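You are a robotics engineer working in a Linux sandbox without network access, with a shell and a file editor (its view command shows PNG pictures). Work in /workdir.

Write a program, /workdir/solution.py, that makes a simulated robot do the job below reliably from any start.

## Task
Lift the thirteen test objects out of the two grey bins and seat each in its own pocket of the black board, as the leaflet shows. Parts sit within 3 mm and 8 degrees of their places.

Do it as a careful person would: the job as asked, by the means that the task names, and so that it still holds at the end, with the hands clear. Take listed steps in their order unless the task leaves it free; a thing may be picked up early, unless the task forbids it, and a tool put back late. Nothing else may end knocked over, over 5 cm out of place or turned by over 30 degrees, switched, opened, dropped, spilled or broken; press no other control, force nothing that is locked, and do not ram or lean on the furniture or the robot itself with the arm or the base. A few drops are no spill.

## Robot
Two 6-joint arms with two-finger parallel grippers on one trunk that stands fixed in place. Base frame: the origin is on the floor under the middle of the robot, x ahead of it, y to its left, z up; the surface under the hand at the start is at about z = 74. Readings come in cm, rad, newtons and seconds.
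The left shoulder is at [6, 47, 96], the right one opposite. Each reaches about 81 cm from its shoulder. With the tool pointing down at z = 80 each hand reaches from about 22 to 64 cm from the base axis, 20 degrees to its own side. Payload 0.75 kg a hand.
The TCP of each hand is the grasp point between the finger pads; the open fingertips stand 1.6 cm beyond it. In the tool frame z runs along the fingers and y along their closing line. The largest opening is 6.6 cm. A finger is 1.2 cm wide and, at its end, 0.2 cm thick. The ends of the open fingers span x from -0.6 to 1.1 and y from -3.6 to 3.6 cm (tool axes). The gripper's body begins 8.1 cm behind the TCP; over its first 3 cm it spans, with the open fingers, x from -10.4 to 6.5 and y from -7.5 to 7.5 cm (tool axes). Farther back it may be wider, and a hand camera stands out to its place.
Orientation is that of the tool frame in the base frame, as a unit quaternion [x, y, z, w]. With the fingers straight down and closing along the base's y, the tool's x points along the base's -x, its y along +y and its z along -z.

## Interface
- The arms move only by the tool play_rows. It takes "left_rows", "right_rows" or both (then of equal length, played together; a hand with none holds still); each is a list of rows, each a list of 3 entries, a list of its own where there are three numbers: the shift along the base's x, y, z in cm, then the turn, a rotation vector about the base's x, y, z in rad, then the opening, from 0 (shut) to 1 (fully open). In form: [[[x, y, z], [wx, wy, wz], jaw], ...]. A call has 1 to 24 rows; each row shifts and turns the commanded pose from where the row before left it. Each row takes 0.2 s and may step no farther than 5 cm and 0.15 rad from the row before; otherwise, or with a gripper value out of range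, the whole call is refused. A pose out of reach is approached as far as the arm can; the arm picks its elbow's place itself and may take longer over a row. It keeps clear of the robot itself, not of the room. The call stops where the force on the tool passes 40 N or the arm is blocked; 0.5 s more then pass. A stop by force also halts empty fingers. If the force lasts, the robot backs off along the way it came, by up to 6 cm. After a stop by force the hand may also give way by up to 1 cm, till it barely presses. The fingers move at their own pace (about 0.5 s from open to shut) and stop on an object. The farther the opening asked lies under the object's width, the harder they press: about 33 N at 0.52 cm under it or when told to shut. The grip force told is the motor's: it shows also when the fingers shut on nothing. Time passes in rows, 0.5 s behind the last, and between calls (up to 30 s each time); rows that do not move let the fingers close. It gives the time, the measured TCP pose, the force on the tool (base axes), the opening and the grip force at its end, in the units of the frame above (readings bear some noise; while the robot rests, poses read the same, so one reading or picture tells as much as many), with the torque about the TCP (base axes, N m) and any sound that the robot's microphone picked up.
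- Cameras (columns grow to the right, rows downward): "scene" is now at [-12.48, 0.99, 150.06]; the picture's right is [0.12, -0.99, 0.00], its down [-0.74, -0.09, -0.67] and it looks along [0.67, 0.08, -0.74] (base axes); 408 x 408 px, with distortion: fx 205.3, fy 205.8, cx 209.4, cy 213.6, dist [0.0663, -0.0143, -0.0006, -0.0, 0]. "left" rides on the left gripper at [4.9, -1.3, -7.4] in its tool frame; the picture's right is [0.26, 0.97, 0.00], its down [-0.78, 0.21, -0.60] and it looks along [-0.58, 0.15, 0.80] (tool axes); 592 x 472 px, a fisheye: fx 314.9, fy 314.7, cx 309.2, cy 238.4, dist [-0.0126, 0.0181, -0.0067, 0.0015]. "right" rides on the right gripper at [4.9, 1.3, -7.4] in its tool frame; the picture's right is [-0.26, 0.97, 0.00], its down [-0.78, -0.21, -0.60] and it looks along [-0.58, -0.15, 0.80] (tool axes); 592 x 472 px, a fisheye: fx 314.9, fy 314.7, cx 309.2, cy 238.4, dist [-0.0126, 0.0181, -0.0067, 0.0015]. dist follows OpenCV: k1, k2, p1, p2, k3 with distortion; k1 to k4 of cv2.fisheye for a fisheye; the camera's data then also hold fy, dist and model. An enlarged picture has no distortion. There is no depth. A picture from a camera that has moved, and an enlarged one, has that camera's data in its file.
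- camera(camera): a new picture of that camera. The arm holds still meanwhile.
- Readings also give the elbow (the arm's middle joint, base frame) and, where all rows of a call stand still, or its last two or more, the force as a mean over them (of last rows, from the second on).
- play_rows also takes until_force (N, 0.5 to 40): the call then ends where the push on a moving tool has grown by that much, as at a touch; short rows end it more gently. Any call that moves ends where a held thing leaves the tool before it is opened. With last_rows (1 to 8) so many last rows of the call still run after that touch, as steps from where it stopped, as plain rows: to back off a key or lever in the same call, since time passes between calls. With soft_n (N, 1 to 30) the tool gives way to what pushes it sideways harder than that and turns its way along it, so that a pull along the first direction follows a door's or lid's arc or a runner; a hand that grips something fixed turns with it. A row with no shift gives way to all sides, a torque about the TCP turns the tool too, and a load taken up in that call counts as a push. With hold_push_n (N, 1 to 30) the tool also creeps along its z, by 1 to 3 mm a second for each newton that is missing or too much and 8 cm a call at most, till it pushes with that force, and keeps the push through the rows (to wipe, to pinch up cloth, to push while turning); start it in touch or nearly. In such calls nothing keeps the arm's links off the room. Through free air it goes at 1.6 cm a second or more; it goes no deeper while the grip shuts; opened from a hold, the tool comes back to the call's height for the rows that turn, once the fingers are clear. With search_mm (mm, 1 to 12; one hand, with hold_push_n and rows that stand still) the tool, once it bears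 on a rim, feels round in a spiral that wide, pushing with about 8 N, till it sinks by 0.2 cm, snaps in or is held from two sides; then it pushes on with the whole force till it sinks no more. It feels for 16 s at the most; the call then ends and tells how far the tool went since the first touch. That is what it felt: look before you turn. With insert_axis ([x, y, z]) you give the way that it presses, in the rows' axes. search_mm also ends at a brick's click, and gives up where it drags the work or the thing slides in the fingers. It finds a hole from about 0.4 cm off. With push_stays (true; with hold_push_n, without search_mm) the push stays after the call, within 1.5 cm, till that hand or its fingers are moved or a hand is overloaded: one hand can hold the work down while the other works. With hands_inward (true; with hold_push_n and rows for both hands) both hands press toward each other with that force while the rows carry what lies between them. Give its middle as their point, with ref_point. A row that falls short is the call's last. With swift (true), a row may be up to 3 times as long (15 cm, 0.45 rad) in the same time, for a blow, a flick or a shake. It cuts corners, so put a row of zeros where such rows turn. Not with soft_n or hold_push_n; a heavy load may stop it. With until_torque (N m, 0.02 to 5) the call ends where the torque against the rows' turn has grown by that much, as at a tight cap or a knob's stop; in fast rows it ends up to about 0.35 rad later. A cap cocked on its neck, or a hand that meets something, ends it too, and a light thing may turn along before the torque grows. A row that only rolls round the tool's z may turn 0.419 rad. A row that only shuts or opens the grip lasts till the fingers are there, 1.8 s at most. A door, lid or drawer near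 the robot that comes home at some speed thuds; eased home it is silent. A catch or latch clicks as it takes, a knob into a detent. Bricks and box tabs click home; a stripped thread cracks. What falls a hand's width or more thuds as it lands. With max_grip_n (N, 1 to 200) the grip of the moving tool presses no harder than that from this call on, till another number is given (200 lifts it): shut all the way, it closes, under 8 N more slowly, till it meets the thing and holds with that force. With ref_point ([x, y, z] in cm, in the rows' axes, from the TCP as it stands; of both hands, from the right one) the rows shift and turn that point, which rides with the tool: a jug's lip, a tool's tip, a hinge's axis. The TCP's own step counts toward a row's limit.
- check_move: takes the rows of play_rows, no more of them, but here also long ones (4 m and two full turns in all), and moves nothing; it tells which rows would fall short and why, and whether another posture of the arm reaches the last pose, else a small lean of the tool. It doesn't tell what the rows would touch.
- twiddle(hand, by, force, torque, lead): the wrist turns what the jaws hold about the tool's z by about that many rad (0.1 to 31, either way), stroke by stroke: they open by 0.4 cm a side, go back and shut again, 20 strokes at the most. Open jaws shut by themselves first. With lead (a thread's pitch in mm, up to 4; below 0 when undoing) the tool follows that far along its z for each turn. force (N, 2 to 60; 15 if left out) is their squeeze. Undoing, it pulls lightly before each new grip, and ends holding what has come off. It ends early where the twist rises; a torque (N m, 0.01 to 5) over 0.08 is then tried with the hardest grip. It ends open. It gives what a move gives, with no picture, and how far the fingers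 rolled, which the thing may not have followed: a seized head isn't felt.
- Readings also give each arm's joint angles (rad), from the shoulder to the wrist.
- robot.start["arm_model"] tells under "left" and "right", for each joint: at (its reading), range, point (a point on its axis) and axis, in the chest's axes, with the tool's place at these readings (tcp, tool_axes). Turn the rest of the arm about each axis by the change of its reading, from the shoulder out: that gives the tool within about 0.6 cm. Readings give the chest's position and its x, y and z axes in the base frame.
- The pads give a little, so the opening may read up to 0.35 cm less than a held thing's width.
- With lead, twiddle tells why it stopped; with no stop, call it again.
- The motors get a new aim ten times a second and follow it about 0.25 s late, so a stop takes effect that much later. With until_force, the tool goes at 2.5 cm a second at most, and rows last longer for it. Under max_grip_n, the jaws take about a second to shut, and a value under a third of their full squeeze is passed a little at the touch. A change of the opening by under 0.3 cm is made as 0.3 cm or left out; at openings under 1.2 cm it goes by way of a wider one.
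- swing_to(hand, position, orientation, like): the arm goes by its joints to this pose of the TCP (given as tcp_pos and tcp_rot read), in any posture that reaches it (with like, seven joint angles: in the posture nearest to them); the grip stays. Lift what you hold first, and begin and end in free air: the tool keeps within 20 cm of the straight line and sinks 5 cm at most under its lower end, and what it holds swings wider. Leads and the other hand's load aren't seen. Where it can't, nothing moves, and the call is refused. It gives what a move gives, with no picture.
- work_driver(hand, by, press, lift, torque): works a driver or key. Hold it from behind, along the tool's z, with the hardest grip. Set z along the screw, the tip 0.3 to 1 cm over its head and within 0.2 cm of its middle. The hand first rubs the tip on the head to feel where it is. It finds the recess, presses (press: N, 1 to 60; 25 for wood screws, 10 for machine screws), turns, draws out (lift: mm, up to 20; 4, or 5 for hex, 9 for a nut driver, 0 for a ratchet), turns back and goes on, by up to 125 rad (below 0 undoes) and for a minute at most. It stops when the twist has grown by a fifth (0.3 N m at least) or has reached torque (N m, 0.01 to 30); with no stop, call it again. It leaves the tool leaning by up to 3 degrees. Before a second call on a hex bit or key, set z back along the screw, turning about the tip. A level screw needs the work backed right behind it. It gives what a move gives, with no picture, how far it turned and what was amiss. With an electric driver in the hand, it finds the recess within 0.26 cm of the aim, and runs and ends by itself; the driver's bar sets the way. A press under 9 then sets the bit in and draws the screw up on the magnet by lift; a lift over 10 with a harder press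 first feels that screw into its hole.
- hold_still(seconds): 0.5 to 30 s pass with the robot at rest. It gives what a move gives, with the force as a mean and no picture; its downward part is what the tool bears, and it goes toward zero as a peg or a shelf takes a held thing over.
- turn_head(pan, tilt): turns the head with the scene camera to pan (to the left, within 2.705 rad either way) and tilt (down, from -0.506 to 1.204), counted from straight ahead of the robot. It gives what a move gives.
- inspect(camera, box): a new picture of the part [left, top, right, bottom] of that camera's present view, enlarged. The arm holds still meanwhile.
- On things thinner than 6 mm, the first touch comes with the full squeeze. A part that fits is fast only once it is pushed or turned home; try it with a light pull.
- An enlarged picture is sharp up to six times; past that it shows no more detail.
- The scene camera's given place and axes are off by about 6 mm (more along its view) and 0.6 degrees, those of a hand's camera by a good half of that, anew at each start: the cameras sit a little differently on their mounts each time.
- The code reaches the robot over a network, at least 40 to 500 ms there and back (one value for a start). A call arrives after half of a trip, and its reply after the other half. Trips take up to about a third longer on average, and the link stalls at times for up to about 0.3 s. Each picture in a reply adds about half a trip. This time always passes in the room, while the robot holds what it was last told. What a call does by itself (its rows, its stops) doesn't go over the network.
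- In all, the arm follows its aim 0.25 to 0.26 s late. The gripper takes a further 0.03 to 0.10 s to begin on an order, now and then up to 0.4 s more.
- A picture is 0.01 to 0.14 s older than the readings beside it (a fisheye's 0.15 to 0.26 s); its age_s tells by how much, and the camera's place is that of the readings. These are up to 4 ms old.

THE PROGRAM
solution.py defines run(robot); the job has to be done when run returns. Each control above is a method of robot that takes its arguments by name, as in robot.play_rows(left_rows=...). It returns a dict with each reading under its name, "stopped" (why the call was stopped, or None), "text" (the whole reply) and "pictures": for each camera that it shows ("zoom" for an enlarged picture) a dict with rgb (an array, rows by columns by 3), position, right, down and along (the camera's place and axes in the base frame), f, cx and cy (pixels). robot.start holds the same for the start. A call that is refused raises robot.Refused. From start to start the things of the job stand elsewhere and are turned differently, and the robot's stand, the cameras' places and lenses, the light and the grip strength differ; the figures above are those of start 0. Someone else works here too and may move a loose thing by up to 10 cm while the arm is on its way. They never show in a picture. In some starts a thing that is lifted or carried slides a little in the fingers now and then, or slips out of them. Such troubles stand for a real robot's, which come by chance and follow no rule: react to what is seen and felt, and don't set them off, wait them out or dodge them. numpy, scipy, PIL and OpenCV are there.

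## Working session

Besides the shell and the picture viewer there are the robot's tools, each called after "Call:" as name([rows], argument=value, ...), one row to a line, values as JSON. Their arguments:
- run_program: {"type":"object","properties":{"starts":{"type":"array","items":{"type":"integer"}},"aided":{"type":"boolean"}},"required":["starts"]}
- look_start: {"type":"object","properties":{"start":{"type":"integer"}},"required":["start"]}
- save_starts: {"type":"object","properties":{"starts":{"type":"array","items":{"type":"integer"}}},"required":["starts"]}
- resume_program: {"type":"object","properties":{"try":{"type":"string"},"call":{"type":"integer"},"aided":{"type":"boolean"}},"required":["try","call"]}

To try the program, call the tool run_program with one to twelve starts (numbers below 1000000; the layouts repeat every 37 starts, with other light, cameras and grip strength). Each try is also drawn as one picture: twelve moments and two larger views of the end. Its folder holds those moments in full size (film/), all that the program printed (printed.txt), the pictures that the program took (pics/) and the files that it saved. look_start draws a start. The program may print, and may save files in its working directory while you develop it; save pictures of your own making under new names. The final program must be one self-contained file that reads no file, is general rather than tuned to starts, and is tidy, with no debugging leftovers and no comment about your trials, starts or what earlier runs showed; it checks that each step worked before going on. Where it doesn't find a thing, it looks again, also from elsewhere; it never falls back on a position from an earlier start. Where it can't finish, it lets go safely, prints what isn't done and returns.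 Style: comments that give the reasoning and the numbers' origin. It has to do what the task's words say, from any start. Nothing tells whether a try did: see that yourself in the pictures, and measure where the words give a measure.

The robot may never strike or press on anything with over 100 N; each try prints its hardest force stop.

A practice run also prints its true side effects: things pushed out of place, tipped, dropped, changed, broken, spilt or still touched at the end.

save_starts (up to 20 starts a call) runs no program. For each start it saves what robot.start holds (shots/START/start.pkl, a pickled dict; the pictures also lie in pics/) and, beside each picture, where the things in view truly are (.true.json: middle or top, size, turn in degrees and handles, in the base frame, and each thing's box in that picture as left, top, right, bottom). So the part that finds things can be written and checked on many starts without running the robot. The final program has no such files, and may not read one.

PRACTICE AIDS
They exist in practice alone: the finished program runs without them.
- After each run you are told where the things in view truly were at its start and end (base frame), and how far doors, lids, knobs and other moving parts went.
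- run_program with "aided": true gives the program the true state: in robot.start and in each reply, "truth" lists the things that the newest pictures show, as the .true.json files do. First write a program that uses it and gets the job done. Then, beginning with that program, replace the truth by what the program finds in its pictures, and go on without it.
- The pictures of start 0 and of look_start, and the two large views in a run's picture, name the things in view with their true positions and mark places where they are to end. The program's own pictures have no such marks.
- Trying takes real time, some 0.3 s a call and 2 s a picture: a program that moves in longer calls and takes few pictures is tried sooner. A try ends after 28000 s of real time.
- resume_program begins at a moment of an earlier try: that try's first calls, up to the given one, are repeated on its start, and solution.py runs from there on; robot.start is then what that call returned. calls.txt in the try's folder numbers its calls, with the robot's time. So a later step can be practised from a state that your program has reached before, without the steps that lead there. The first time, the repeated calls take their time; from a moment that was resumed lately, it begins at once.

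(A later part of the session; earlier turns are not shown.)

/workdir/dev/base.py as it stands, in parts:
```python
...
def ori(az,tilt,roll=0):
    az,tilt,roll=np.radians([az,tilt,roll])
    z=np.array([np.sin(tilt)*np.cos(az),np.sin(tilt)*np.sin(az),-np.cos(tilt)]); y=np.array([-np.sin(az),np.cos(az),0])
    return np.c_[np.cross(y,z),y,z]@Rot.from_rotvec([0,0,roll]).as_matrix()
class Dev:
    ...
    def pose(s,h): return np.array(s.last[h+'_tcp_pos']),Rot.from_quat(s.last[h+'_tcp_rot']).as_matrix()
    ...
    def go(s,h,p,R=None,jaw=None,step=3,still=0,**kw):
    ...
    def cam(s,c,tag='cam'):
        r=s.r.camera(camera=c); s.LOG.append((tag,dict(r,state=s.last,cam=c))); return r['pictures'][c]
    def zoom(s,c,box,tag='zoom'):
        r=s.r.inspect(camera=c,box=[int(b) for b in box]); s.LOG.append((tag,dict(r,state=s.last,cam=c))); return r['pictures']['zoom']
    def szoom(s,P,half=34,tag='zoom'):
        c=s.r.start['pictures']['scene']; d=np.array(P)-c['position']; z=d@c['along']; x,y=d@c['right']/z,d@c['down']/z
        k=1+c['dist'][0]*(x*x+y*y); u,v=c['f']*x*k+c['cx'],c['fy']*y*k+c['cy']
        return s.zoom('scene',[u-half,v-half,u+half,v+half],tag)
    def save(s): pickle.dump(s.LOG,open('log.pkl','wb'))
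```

View /workdir/dev/a.png

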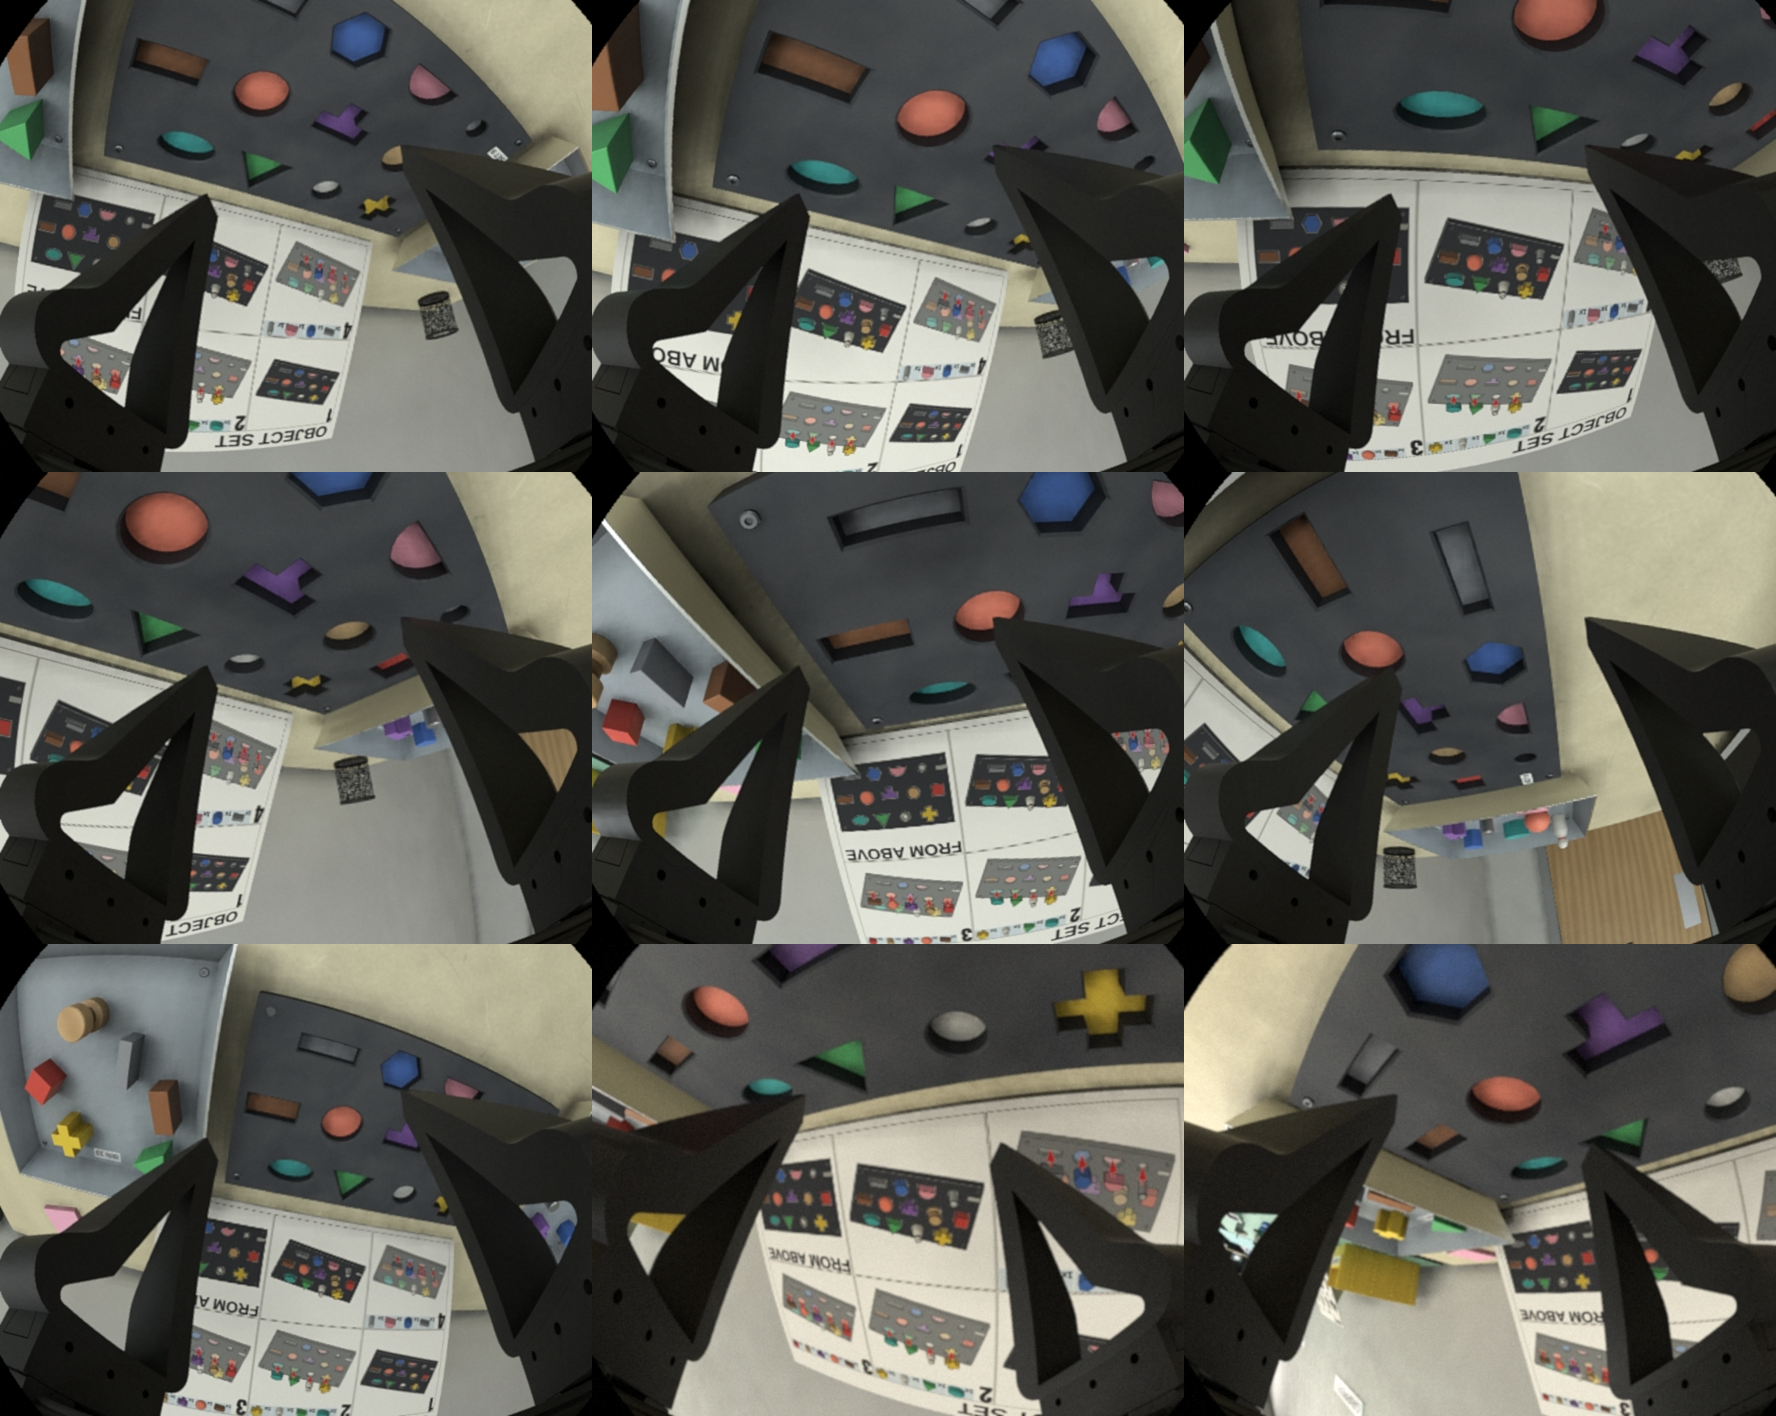

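```bash
cd /workdir
cat > solution.py <<'EOF'
import sys,time; sys.path.insert(0,'/workdir/dev')
from base import *
def proj(c,P):
    d=np.array(P)-c['position']; x,y,z=d@c['right'],d@c['down'],d@c['along']; r=np.hypot(x,y); th=np.arctan2(r,z)
    return c['cx']+c['f']*th*x/r, c['cy']+c['f']*th*y/r
def run(robot):
    t0=time.time()
    d=Dev(robot)
    T={t['name']:t for t in robot.start['truth']}
    try:
        d.go('left',[45,42,102],ori(0,0)); d.go('right',[38,-35,102],ori(0,0))
        for h,poses in (('left',[([56,36,97],ori(0,0)),([47,40,86],ori(-10,15)),([60,38,88],ori(-20,20))]),('right',[([56,-27,97],ori(0,0)),([50,-27,86],ori(10,15)),([60,-27,88],ori(20,20))])):
            for p,R in poses:
                d.go(h,p,R,still=2); c=d.cam(h,'bin')
                for n,t in T.items():
                    u,v=proj(c,t['centre'])
                    if 60<u<530 and 50<v<260 and np.linalg.norm(np.array(t['centre'])-c['position'])<25: d.zoom(h,[u-75,max(0,v-75),u+75,v+75],'obj '+n)
            d.go(h,[45,42 if h=='left' else -40,102],ori(0,0))
        eye=robot.start['pictures']['scene']['position']
        P=np.array([35,-3,131.]); los=P-np.array([2,6,0])-eye; los/=np.linalg.norm(los)
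        z=np.cross([0,0,1.],los); z/=np.linalg.norm(z)
        d.go('right',[40,-25,115],ori(50,45))
        for k in range(4):
            x=Rot.from_rotvec(z*np.pi/2*(k-1)).apply(np.cross(los,z)); R=np.c_[x,np.cross(z,x),z]
            print('x.los',x@los)
            if k==0: d.go('right',P,ori(80,90))
            d.go('right',P,R,jaw=1,still=3)
            p,Rr=d.pose('right')
            d.szoom(p-4*z,34,'grip'); d.szoom(p-12*z,60,'grip')
            if k%2==0:
                d.go('right',P,R,jaw=0,still=4); d.szoom(p-4*z,34,'grip')
            if k==1:
                for j in (0.75,0.5,0.25,0): d.go('right',P,R,jaw=j,still=4); d.cam('right','finger')
                d.go('right',P,R,jaw=1,still=4); d.cam('right','finger')
    finally:
        d.save(); print('real',time.time()-t0)
EOF
```

```text
(no output)
```

Call:
run_program(starts=[0], aided=true)

```text
start 0: the program ran to its end; ended at 77 s after 57 calls; force stops 0; side effects: none; picture: runs/005_start0/film.png
truly, at the start (base frame, cm): cross block middle [62.7, -32.3, 76.0], turned 93.0 degrees; small skittle middle [45.6, 45.3, 77.6], turned 164.0 degrees; triangle block middle [64.1, -21.2, 76.0], turned 180.0 degrees; oval block middle [53.4, 43.7, 75.9], turned -172.0 degrees; test cube middle [56.1, -35.3, 76.0], turned 142.0 degrees; wooden spool middle [48.5, -28.6, 76.6], turned 90.0 degrees; t-shaped block middle [62.2, 35.2, 76.0], turned -95.0 degrees; wooden ball middle [49.0, 37.3, 76.5], turned -70.0 degrees; test bar middle [57.0, -19.5, 75.9], turned 9.0 degrees; steel cylinder middle [55.8, 29.9, 76.8], turned -102.0 degrees; half-round block middle [49.0, 28.0, 76.0], turned 168.0 degrees; hexagon block middle [62.2, 45.6, 76.1], turned 20.0 degrees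; rubber slab middle [52.6, -23.7, 75.8], turned -7.0 degrees
truly, at the end (base frame, cm): cross block middle [62.7, -32.3, 76.0], turned 93.0 degrees; small skittle middle [45.6, 45.3, 77.6], turned 164.0 degrees; triangle block middle [64.1, -21.2, 76.0], turned 180.0 degrees; oval block middle [53.4, 43.7, 75.9], turned -172.0 degrees; test cube middle [56.1, -35.3, 76.0], turned 142.0 degrees; wooden spool middle [48.5, -28.6, 76.6], turned 90.0 degrees; t-shaped block middle [62.2, 35.2, 76.0], turned -95.0 degrees; wooden ball middle [49.0, 37.3, 76.5], turned -70.0 degrees; test bar middle [57.0, -19.5, 75.9], turned 9.0 degrees; steel cylinder middle [55.8, 29.9, 76.8], turned -102.0 degrees; half-round block middle [49.0, 28.0, 76.0], turned 168.0 degrees; hexagon block middle [62.2, 45.6, 76.1], turned 20.0 degrees; rubber slab middle [52.6, -23.7, 75.8], turned -7.0 degrees
.7] w 6.6 None []
go left t 15.5 cmd [60. 38. 88.] err [-0.4   0.07 -0.11] rot [-0.48  0.43 -0.1 ] F [-13.8, 2.0, -0.2] w 6.6 None []
go left t 19.5 cmd [ 45.  42. 102.] err [ 0.11 -0.38 -0.61] rot [-0.34  0.69  0.  ] F [5.7, -0.2, -3.5] w 6.6 None []
go right t 22.2 cmd [ 56. -27.  97.] err [-0.1  -0.24 -0.07] rot [ 0.69  0.34 -0.23] F [-21.1, -7.7, -4.7] w 6.6 None []
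go right t 25.1 cmd [ 50. -27.  86.] err [-0.28 -0.18 -0.63] rot [0.51 1.44 0.15] F [13.5, 6.4, -4.4] w 6.6 None []
go right t 30.0 cmd [ 60. -27.  88.] err [-0.47  0.05  0.19] rot [0.6  0.8  0.37] F [-15.8, -5.7, -0.1] w 6.6 None []
go right t 34.4 cmd [ 45. -40. 102.] err [ 0.18  0.39 -0.15] rot [0.69 0.69 0.34] F [9.7, 2.2, 1.1] w 6.6 None []
go right t 37.3 cmd [ 40. -25. 115.] err [ 0.35  0.19 -0.09] rot [0.03 1.69 0.41] F [8.2, 3.7, 3.9] w 6.6 None []
x.los -1.0
go right t 40.2 cmd [ 35.  -3. 131.] err [ 0.32  0.41 -0.31] rot [-0.83  0.99  0.94] F [-8.5, -7.8, -5.3] w 6.6 None []
go right t 45.1 cmd [ 35.  -3. 131.] err [ 0.75  0.82 -0.59] rot [-0.79  1.32 -1.17] F [8.0, 6.0, 1.5] w 6.6 None []
go right t 48.5 cmd [ 35.  -3. 131.] err [ 0.62  0.82 -0.55] rot [-0.66  1.05 -0.79] F [3.3, 4.6, 0.8] w 0.0 None []
x.los -2.1659241103210715e-17
go right t 53.4 cmd [ 35.  -3. 131.] err [ 0.49  0.68 -0.6 ] rot [-2.25  1.21 -0.84] F [1.7, 1.3, -2.8] w 6.6 None []
go right t 56.6 cmd [ 35.  -3. 131.] err [ 0.48  0.65 -0.57] rot [-2.51  1.31 -0.73] F [-3.5, -2.3, -5.5] w 4.99 None []
go right t 59.2 cmd [ 35.  -3. 131.] err [ 0.45  0.67 -0.46] rot [-2.34  1.34 -0.82] F [0.3, 1.4, -1.2] w 3.3 None []
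go right t 61.9 cmd [ 35.  -3. 131.] err [ 0.45  0.65 -0.47] rot [-2.47  1.49 -0.92] F [-2.0, -1.8, -5.8] w 1.6 None []
go right t 64.5 cmd [ 35.  -3. 131.] err [ 0.4   0.65 -0.24] rot [-1.96  0.89 -0.73] F [4.6, 3.2, 3.9] w 0.0 None []
go right t 67.4 cmd [ 35.  -3. 131.] err [ 0.42  0.62 -0.32] rot [-2.25  1.21 -0.84] F [0.4, 1.4, -1.1] w 6.6 None []
x.los 0.9999999999999998
go right t 70.3 cmd [ 35.  -3. 131.] err [ 0.14  0.52 -0.1 ] rot [-11.57 -46.74   1.26] F [5.8, 6.3, 5.7] w 6.6 None ['right hand out of reach, approached as far as the arm can']
go right t 73.9 cmd [ 35.  -3. 131.] err [ 0.26  0.49 -0.3 ] rot [-11.98 -46.39   1.17] F [1.9, 2.2, 1.6] w 0.0 None []
x.los 7.717039233446854e-17
go right t 76.1 cmd [ 35.  -3. 131.] err [ 0.13  0.55 -0.14] rot [ -29.03 -133.64    1.8 ] F [4.4, 4.9, 5.9] w 6.6 None ['right hand out of reach, approached as far as the arm can']
real 54.819167613983154
```

```bash
cd /workdir; python3 -c "
import pickle,cv2,numpy as np
L=pickle.load(open('runs/005_start0/log.pkl','rb'))
print([t for t,r in L if r.get('pictures')])
ims=[list(r['pictures'].values())[0]['rgb'] for t,r in L if t=='grip']
ims=[(255*(i/255.)**0.55).astype(np.uint8) for i in ims]
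ims=[cv2.resize(ims[i],(560,560),interpolation=cv2.INTER_CUBIC) for i in (0,1,2,3,4,6)]
im=np.vstack([np.hstack(ims[i*3:i*3+3]) for i in range(2)])
cv2.imwrite('dev/a.png',im[:,:,::-1])
ims=[list(r['pictures'].values())[0]['rgb'] for t,r in L if t=='finger']
ims=[(255*(i/255.)**0.55).astype(np.uint8) for i in ims]
im=np.vstack([np.hstack([ims[4],ims[1]]),np.hstack([ims[2],ims[3]])])
cv2.imwrite('dev/b.png',im[:,:,::-1])
"
```

```text
['start', 'bin', 'bin', 'obj small skittle', 'obj oval block', 'obj wooden ball', 'obj steel cylinder', 'obj half-round block', 'bin', 'obj t-shaped block', 'obj hexagon block', 'bin', 'bin', 'obj test cube', 'obj wooden spool', 'obj test bar', 'obj rubber slab', 'bin', 'obj cross block', 'obj triangle block', 'grip', 'grip', 'grip', 'grip', 'grip', 'finger', 'finger', 'finger', 'finger', 'finger', 'grip', 'grip', 'grip', 'grip', 'grip']
```

View /workdir/dev/a.png

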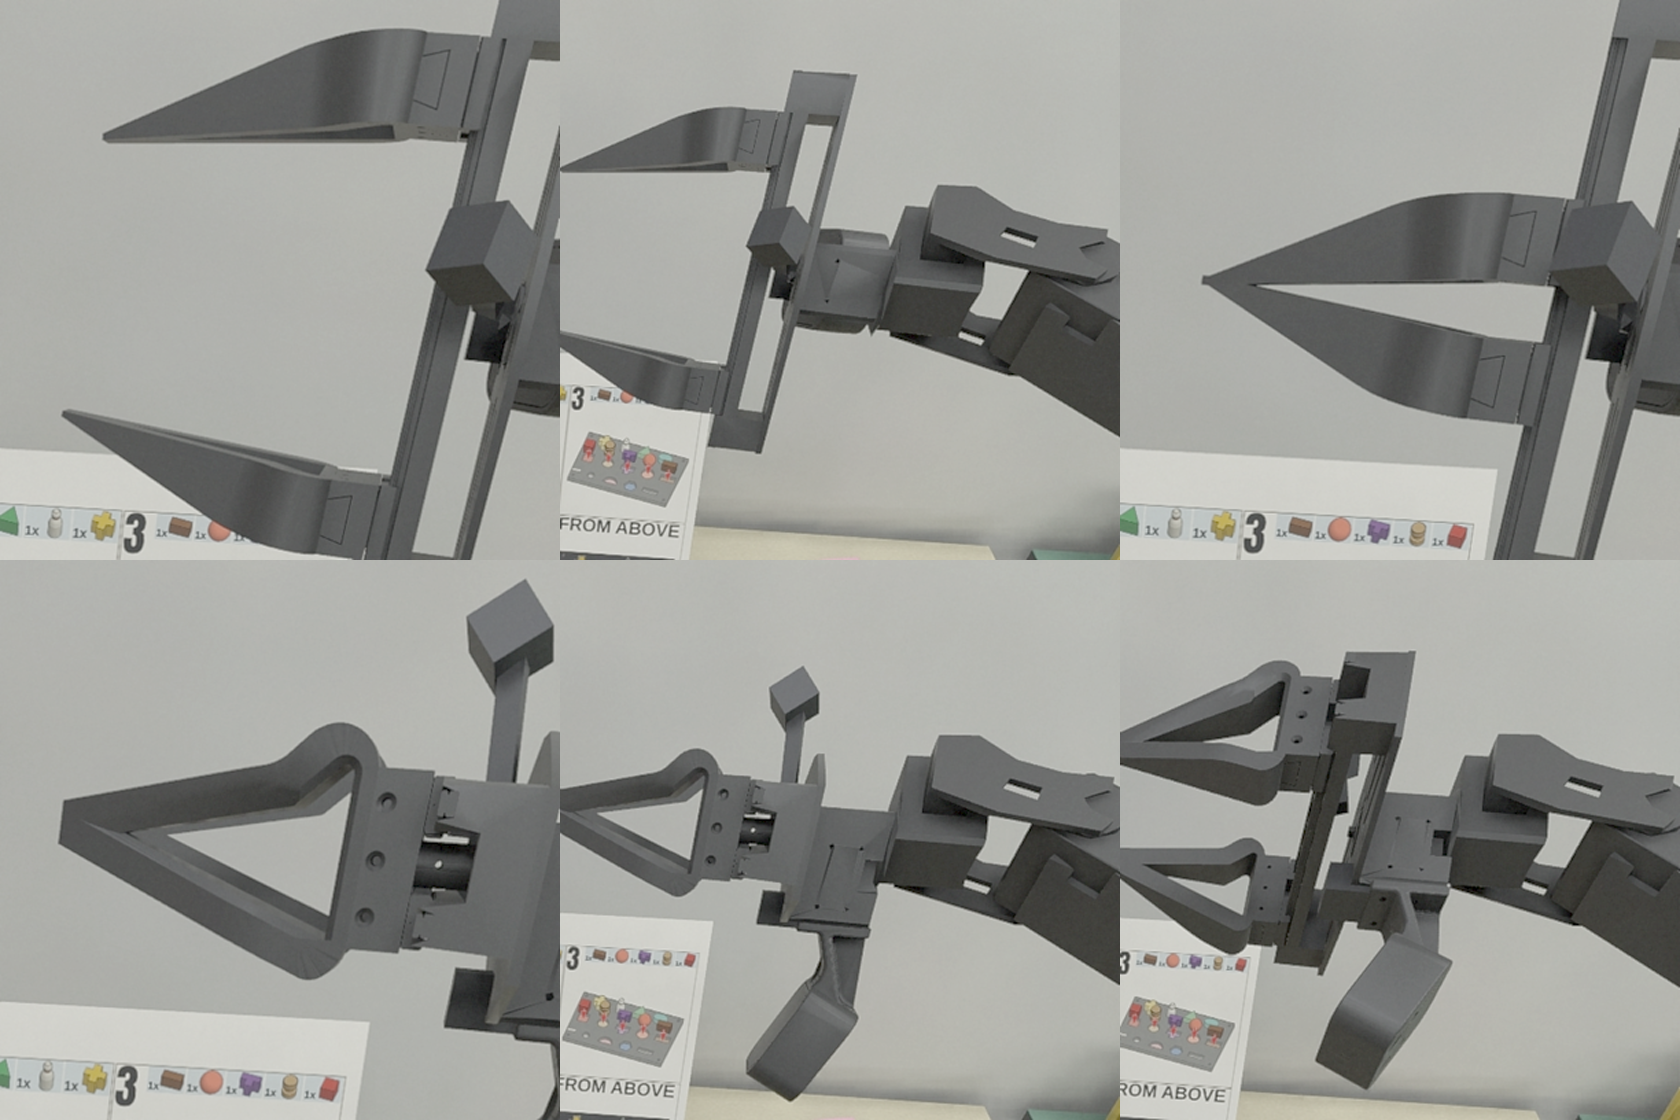

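View /workdir/dev/b.png

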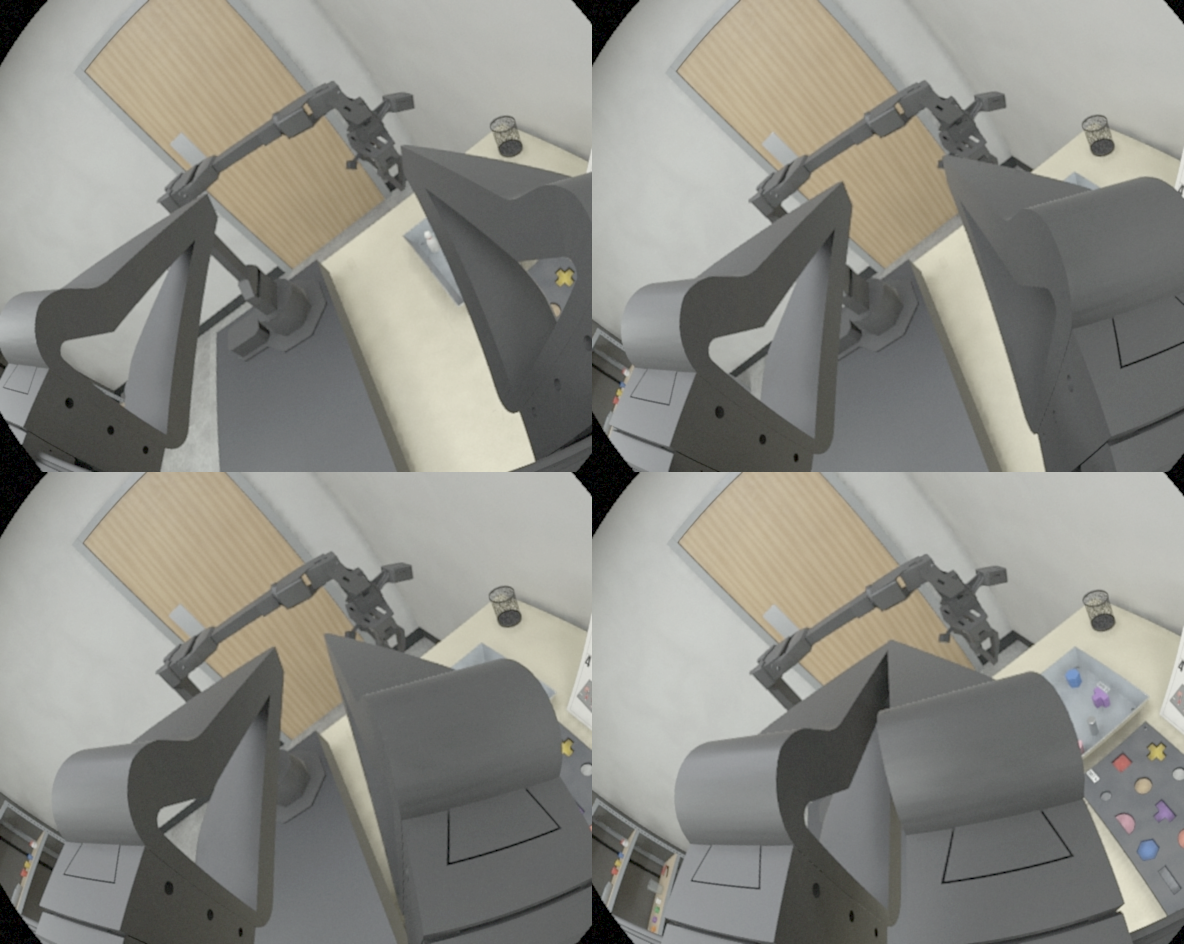

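```bash
cd /workdir
python3 -c "
import pickle,cv2,numpy as np
L=pickle.load(open('runs/005_start0/log.pkl','rb'))
ims=[list(r['pictures'].values())[0]['rgb'] for t,r in L if t.startswith('obj')]
L=pickle.load(open('runs/004_start0/log.pkl','rb'))
bz=[list(r['pictures'].values())[0]['rgb'] for t,r in L if t=='boardz']
ims=[cv2.resize(i,(300,300),interpolation=cv2.INTER_AREA) for i in ims]+[np.zeros((300,300,3),np.uint8)]*2
im=np.vstack([np.hstack(ims[i*5:i*5+5]) for i in range(3)])
b=np.hstack([cv2.resize((255*(bz[i]/255.)**0.6).astype(np.uint8),(500,500),interpolation=cv2.INTER_AREA) for i in (1,4,10)])
cv2.imwrite('dev/a.png',np.vstack([im,b])[:,:,::-1])
"
```

```text
(no output)
```

View /workdir/dev/a.png

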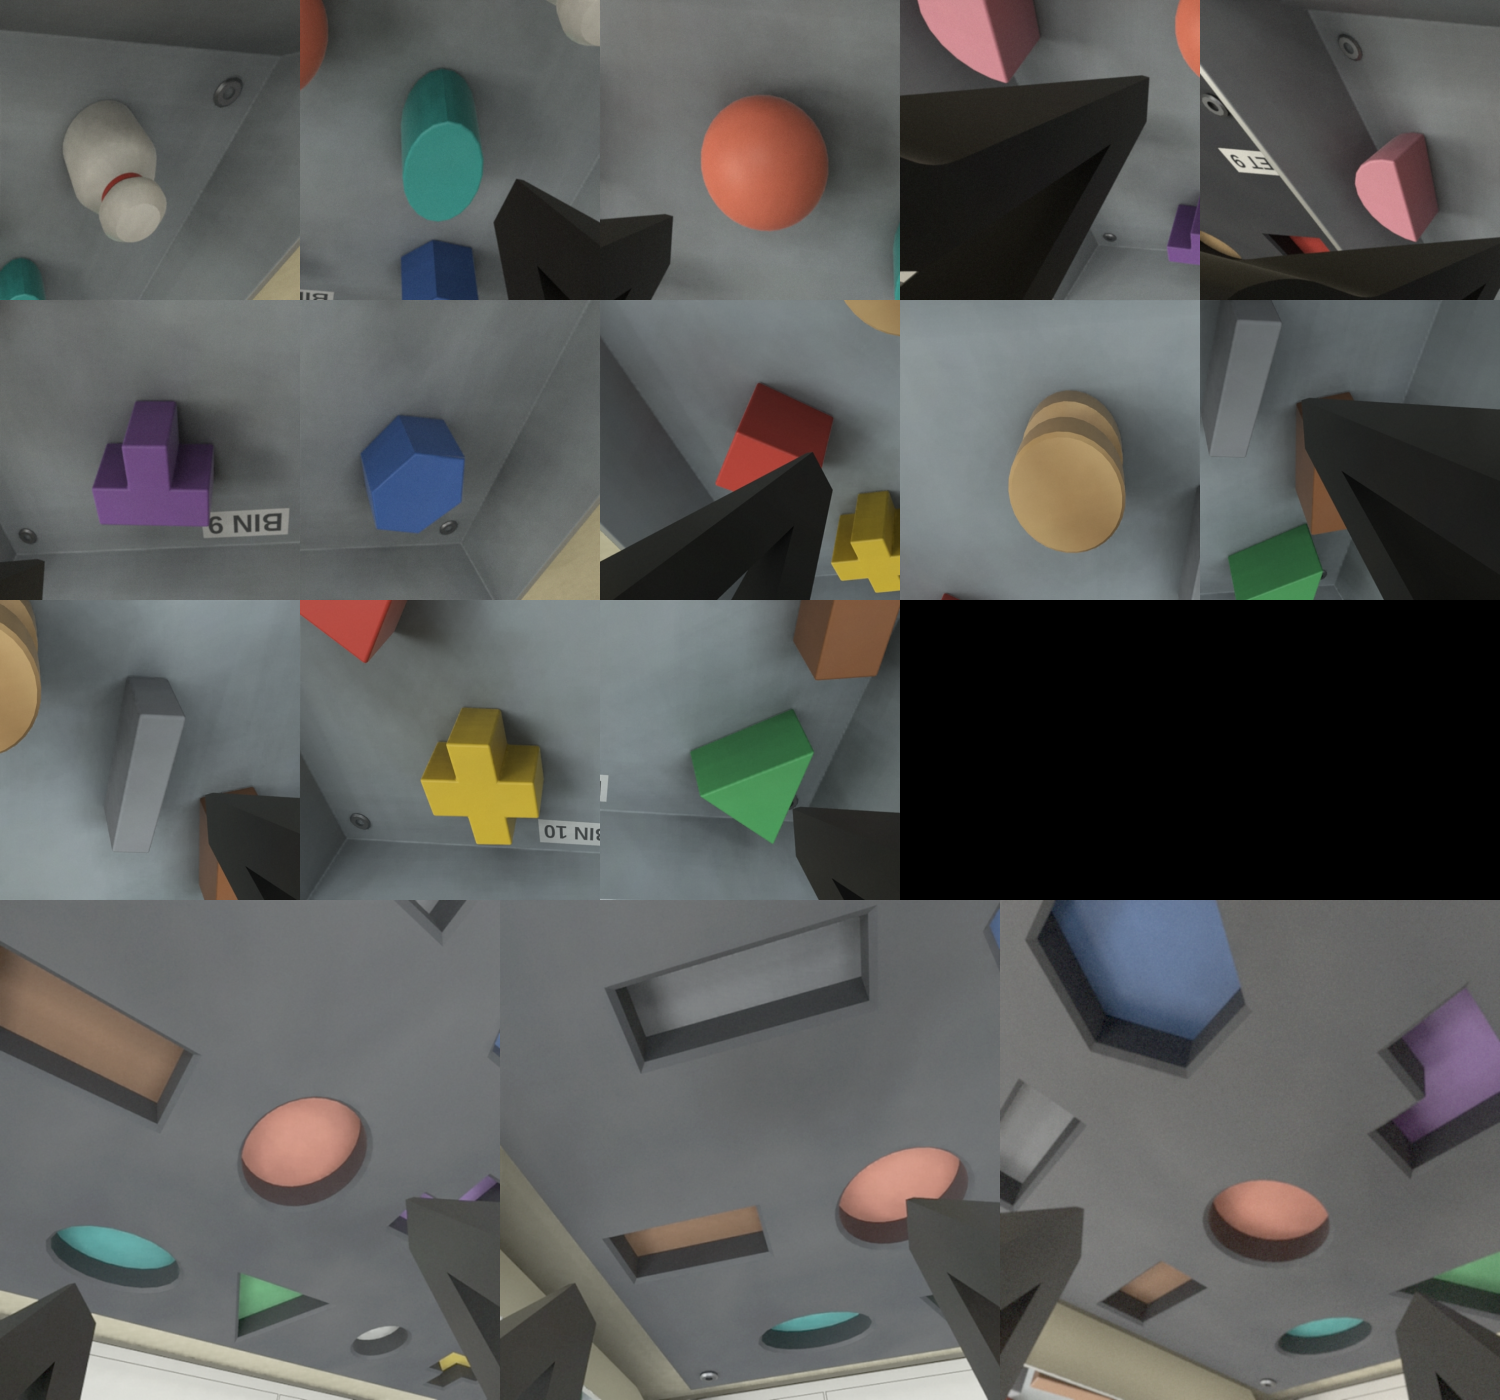

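```bash
cd /workdir; mkdir -p src; cat > src/p1_geometry.py <<'EOF'
import itertools

import cv2
import numpy as np
from scipy.spatial import ConvexHull
from scipy.spatial.transform import Rotation

# ----------------------------------------------------------------------------------------------
# Geometry. Lengths are in cm, poses are 4 x 4 matrices.
# ----------------------------------------------------------------------------------------------

UP = np.array([0.0, 0.0, 1.0])
DEG = np.pi / 180


def unit(v):
    return v / np.maximum(np.linalg.norm(v, axis=-1, keepdims=True), 1e-12)


def turn(rotvec):
    return cv2.Rodrigues(np.asarray(rotvec, float))[0]


def rotvec_of(R):
    return Rotation.from_matrix(R[..., :3, :3]).as_rotvec()


def pose(R=np.eye(3), t=(0, 0, 0)):
    T = np.eye(4)
    T[:3, :3], T[:3, 3] = R, t
    return T


def flat_pose(x, y, z, yaw):
    return pose(turn(UP * yaw), (x, y, z))


def inverse(T):
    return pose(T[:3, :3].T, -T[:3, :3].T @ T[:3, 3])


def moved(T, points):
    return points @ T[:3, :3].T + T[:3, 3]


def shifted(T, shift):
    return pose(T[:3, :3], T[:3, 3] + shift)


def nudged(T, step):
    """T shifted by step[:3] and turned about its own origin by the rotation vector step[3:]."""
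    return pose(turn(step[3:]) @ T[:3, :3], T[:3, 3] + step[:3])


def gap(T, base):
    """The step for which nudged(base, step) is T."""
    return np.r_[T[:3, 3] - base[:3, 3], rotvec_of(T[:3, :3] @ base[:3, :3].T)]


def ring(a, b=None, n=48, span=2 * np.pi):
    angle = np.linspace(0, span, n, endpoint=span < 6)
    return np.c_[a * np.cos(angle), (a if b is None else b) * np.sin(angle)]


def rectangle(w, h, y=0.0):
    return np.array([[w, h], [-w, h], [-w, -h], [w, -h]]) / 2 + [0, y]


def at_height(outline, z):
    return np.c_[outline, np.full(len(outline), z)]


def side_normals(outline):
    """Outward normals of the sides of an anticlockwise outline; side i starts at corner i."""
    along = unit(np.roll(outline, -1, 0) - outline)
    return np.c_[along[:, 1], -along[:, 0]]


def grown(outline, by):
    after = side_normals(outline)
    before = np.roll(after, 1, 0)
    return outline + by * (after + before) / (1 + (after * before).sum(1))[:, None]


def inside(outline, points):
    a, b = outline, np.roll(outline, -1, 0)
    x, y = points[:, :1], points[:, 1:2]
    crosses = (a[:, 1] > y) != (b[:, 1] > y)
    slope = (b[:, 0] - a[:, 0]) / np.where(a[:, 1] == b[:, 1], 1, b[:, 1] - a[:, 1])
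    return (crosses & (x < a[:, 0] + (y - a[:, 1]) * slope)).sum(1) % 2 == 1


def along_lines(starts, ends, step):
    """Points about `step` apart on straight lines, their directions and the line each is on."""
    length = np.linalg.norm(ends - starts, axis=1)
    total = np.r_[0, np.cumsum(length)]
    count = max(int(total[-1] / step), 1)
    s = (np.arange(count) + 0.5) * total[-1] / count
    line = np.searchsorted(total, s) - 1
    direction = unit(ends - starts)[line]
    return starts[line] + direction * (s - total[line])[:, None], direction, line


def along_loop(outline, z, step):
    corners = at_height(outline, z)
    return along_lines(corners, np.roll(corners, -1, 0), step)


class Convex:
    """A convex lump, kept as its face planes: it hides things and is kept clear of."""

    def __init__(self, corners, planes=None):
        self.corners = np.asarray(corners, float)
        if planes is None:
            hull = ConvexHull(self.corners)
            self.corners = self.corners[hull.vertices]
            planes = np.unique(hull.equations.round(5), axis=0)
        self.planes = planes
        self.centre = (self.corners.min(0) + self.corners.max(0)) / 2
        self.radius = np.linalg.norm(self.corners - self.centre, axis=1).max()

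    def at(self, T):
        normals = self.planes[:, :3] @ T[:3, :3].T
        return Convex(moved(T, self.corners), np.c_[normals, self.planes[:, 3] - normals @ T[:3, 3]])

    def distance(self, points):
        """Distance to the farthest face plane: exact beside a face, too small beside an edge."""
        return (points @ self.planes[:, :3].T + self.planes[:, 3]).max(-1)

    def hides(self, eye, points, margin):
        """Which lines of sight from eye to points pass through the lump grown by margin."""
        sight, to_centre = points - eye, self.centre - eye
        share = np.clip(sight @ to_centre / (sight * sight).sum(1), 0, 1)
        near = np.linalg.norm(sight * share[:, None] - to_centre, axis=1) < self.radius + max(margin, 0) * 2
        if near.any():
            height = self.planes[:, :3] @ eye + self.planes[:, 3] - margin
            rate = sight[near] @ self.planes[:, :3].T
            meet = -height / np.where(np.abs(rate) < 1e-9, 1e-9, rate)
            enter = np.where(rate < 0, meet, 0).max(1)
            leave = np.where(rate >= 0, meet, 1).min(1)
            near[near] = enter < np.minimum(leave, 1)
        return near


def hidden(lumps, eye, points, margin):
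    result = np.zeros(len(points), bool)
    for lump in lumps:
        result |= lump.hides(eye, points, margin)
    return result


EOF
cat > dev/lib0.py <<'EOF'
import sys,pickle; sys.path.insert(0,'/workdir/src')
from p1_geometry import *
from scipy.optimize import least_squares
class Cam:
    def __init__(s,pic):
        s.rgb=pic['rgb']; s.model=pic.get('model','pinhole'); s.f=np.array([pic['f'],pic.get('fy',pic['f'])]); s.c=np.array([pic['cx'],pic['cy']]); s.dist=pic.get('dist')
        U,_,V=np.linalg.svd(np.c_[pic['right'],pic['down'],pic['along']]); s.T=pose(U@V,pic['position']); s.T0=s.T.copy()
        s.img=cv2.GaussianBlur(s.rgb.astype(np.float32),(0,0),0.8)
    def px(s,P,T=None):
        Q=moved(inverse(s.T if T is None else T),P)
        if s.model=='fisheye':
            r=np.hypot(Q[:,0],Q[:,1])+1e-12; th=np.arctan2(r,Q[:,2]); k=s.dist; t2=th*th
            xy=Q[:,:2]*(th*(1+t2*(k[0]+t2*(k[1]+t2*(k[2]+t2*k[3]))))/r)[:,None]
        else:
            xy=Q[:,:2]/np.maximum(Q[:,2:],1e-3)
        return xy*s.f+s.c
    def ray(s,uv):
        xy=(np.atleast_2d(uv).astype(float)-s.c)/s.f
        if s.model=='fisheye':
            rd=np.linalg.norm(xy,axis=1)+1e-12; th=rd.copy(); k=s.dist
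            for _ in range(8): t2=th*th; th=rd/(1+t2*(k[0]+t2*(k[1]+t2*(k[2]+t2*k[3]))))
            d=np.c_[xy*(np.sin(th)/rd)[:,None],np.cos(th)]
        else: d=unit(np.c_[xy,np.ones(len(xy))])
        return d@s.T[:3,:3].T
    def onz(s,uv,z):
        d=s.ray(uv); o=s.T[:3,3]; return o+d*((z-o[2])/d[:,2])[:,None]
    def match(s,P,Tn,W,thr=0.03):
        uv=s.px(P); t=unit(s.px(P+0.01*Tn)-uv); n=np.c_[t[:,1],-t[:,0]]
        k=np.arange(-W-1,W+2.)
        prof=0
        for o in(-1,0,1):
            g=(uv[:,None]+n[:,None]*k[None,:,None]+o*t[:,None]).astype(np.float32)
            prof=prof+cv2.remap(s.img,g[...,0],g[...,1],cv2.INTER_LINEAR,borderMode=cv2.BORDER_REPLICATE)/3
        G=np.linalg.norm(prof[:,2:]-prof[:,:-2],axis=2)/(prof.mean((1,2))[:,None]+20)
        pk=(G[:,1:-1]>=G[:,2:])&(G[:,1:-1]>G[:,:-2]); kk=k[2:-2]
        sc=np.where(pk,G[:,1:-1],0)*np.exp(-0.5*(kk/(0.6*W))**2)
        i=sc.argmax(1); r=np.arange(len(i)); a,b,c=G[r,i],G[r,i+1],G[r,i+2]
        off=kk[i]+np.clip(0.5*(a-c)/np.minimum(a-2*b+c,-1e-9),-.5,.5)
        h,w=s.rgb.shape[:2]
        ok=(sc.max(1)>thr)&(uv[:,0]>3)&(uv[:,1]>3)&(uv[:,0]<w-4)&(uv[:,1]<h-4)
        return uv+n*off[:,None],n,ok
def pics(run,tags):
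    L=pickle.load(open(f'/workdir/runs/{run}/log.pkl','rb'))
    out=[]
    for t,r in L:
        if t.split(' ')[0] in tags:
            c=Cam(list(r['pictures'].values())[0]); c.state=r['state']; c.name=r['cam']; c.tag=t; out.append(c)
    return out,{t['name']:t for t in L[0][1]['truth']},L[0][1]
def draw(c,sets,scale=2,gamma=0.7):
    im=cv2.resize((255*(c.rgb/255.)**gamma).astype(np.uint8),None,fx=scale,fy=scale,interpolation=cv2.INTER_CUBIC)
    for uv,col in sets:
        for u,v in (uv+0.5)*scale-0.5:
            if 0<=u<im.shape[1]-1 and 0<=v<im.shape[0]-1: im[int(round(v)),int(round(u))]=col
    return im
def save(name,ims,cols):
    h=max(i.shape[0] for i in ims); w=max(i.shape[1] for i in ims)
    ims=[np.pad(i,((0,h-i.shape[0]),(0,w-i.shape[1]),(0,0))) for i in ims]
    while len(ims)%cols: ims.append(np.zeros_like(ims[0]))
    cv2.imwrite('/workdir/dev/'+name,np.vstack([np.hstack(ims[i:i+cols]) for i in range(0,len(ims),cols)])[:,:,::-1])
def outlines(a=0.75,tb=1.4,ts=1.4):
    cross=np.array([[2.2,a],[a,a],[a,2.2],[-a,2.2],[-a,a],[-2.2,a],[-2.2,-a],[-a,-a],[-a,-2.2],[a,-2.2],[a,-a],[2.2,-a]])
    s=ts/2; y=1.6-tb
    T=np.array([[2.2,1.6],[-2.2,1.6],[-2.2,y],[-s,y],[-s,-1.6],[s,-1.6],[s,y],[2.2,y]])
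    tri=2.6*np.c_[np.cos(np.radians([90,210,330])),np.sin(np.radians([90,210,330]))]
    return {'cross block':cross,'small skittle':ring(1.35),'triangle block':tri,'oval block':ring(2.4,1.4),'test cube':rectangle(3.2,3.2),'wooden spool':ring(1.7),'t-shaped block':T,'wooden ball':ring(2.1),'test bar':rectangle(4.8,2.1),'steel cylinder':ring(1.0),'half-round block':ring(2.3,n=25,span=np.pi)-[0,1.15],'hexagon block':ring(2.0,n=6),'rubber slab':rectangle(5,1.4)}
def prism_edges(o,h,eye,step=0.15):
    n=side_normals(o); front=((eye[:2]-o)*n).sum(1)>0
    out=[]
    for z,vis in((h/2,eye[2]>h/2),(-h/2,eye[2]<-h/2)):
        P,T,l=along_loop(o,z,step); k=front[l]|vis; out.append((P[k],T[k]))
    sharp=(n*np.roll(n,1,0)).sum(1)<0.9; fb=np.roll(front,1)
    v=np.where(sharp,front|fb,front!=fb)
    P,T,l=along_lines(at_height(o[v],-h/2),at_height(o[v],h/2),step); out.append((P,T))
    P=np.vstack([a for a,b in out]);T=np.vstack([b for a,b in out])
    Q=P+0.15*unit(eye-P); hid=np.zeros(len(P),bool)
    for d in np.arange(0.15,4,0.15):
        Q=P+d*unit(eye-P); hid|=inside(grown(o,-0.02),Q)&(np.abs(Q[:,2])<h/2)
    return P[~hid],T[~hid]
EOF
cat > dev/m1.py <<'EOF'
from lib0 import *
cs,TR,st=pics('004_start0',['scene'])
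O=outlines()
names=[n for n in O if n not in('small skittle','wooden spool','wooden ball')]
PO={n:flat_pose(*TR[n]['centre'],TR[n]['yaw']*DEG) for n in names}
PO['triangle block']=PO['triangle block']@flat_pose(0,-0.65,0,0)
# coarse init of the scene camera from the ball and spool
x=np.zeros(6)
def model(T): 
    return {n:prism_edges(O[n],TR[n]['size'][2],moved(inverse(PO[n]),T[:3,3][None])[0]) for n in names}
T0=cs[0].T0
for W in (20,14,10,6,4,3,3):
    T=nudged(T0,x); E=model(T); obs=[]
    for c in cs[2:]:
        c.T=T
        for n in names:
            P=moved(PO[n],E[n][0]); Tn=E[n][1]@PO[n][:3,:3].T
            m,nn,ok=c.match(P,Tn,W); obs.append((c,P[ok],m[ok],nn[ok]))
    f=lambda x:np.r_[np.concatenate([((c.px(P,nudged(T0,x))-m)*nn).sum(1) for c,P,m,nn in obs]),x[:3]/0.6,x[3:]/0.01]
    r=least_squares(f,x,loss='cauchy',f_scale=max(W/4,0.7)); x=r.x
    print(W,x[:3].round(2),(x[3:]/DEG).round(2),np.median(np.abs(r.fun)))
T=nudged(T0,x); pickle.dump(T,open('scene0.pkl','wb'))
ims=[]
for c in cs[2:]:
    c.T=T; ims.append(draw(c,[(c.px(moved(PO[n],E[n][0])),(255,255,0)) for n in names]))
# ortho view of the board at z=76
for c in cs[:2]:
    c.T=T
    X,Y=np.meshgrid(np.arange(68,42,-1/30)-0.0,np.arange(22,-18,-1/30),indexing='ij')
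    uv=c.px(np.c_[X.ravel(),Y.ravel(),np.full(X.size,75.6)]).reshape(*X.shape,2).astype(np.float32)
    o=cv2.remap(c.rgb,uv[...,0],uv[...,1],cv2.INTER_CUBIC); 
    ortho=o if c is cs[0] else np.where(o.sum(2,keepdims=True)>0,o,ortho)
ortho=(255*(ortho/255.)**0.6).astype(np.uint8)
save('a.png',ims,2); save('b.png',[ortho],1)
EOF
cd dev; python3 m1.py
```

```text
20 [-0.04  1.98 -1.2 ] [-0.95 -0.83 -0.07] 4.791612656449383
14 [ 0.38  1.81 -0.65] [-0.58 -0.62 -0.21] 1.045265689991293
10 [ 0.26  0.99 -0.37] [ 0.12 -0.71 -0.26] 0.5747510628202772
6 [ 0.21  1.01 -0.35] [ 0.13 -0.74 -0.28] 0.39951684230112827
4 [ 0.23  1.03 -0.33] [ 0.12 -0.72 -0.28] 0.37010633703144413
3 [ 0.25  1.03 -0.32] [ 0.12 -0.71 -0.29] 0.3601847802615427
3 [ 0.25  1.03 -0.32] [ 0.12 -0.71 -0.29] 0.35864306316381533
```

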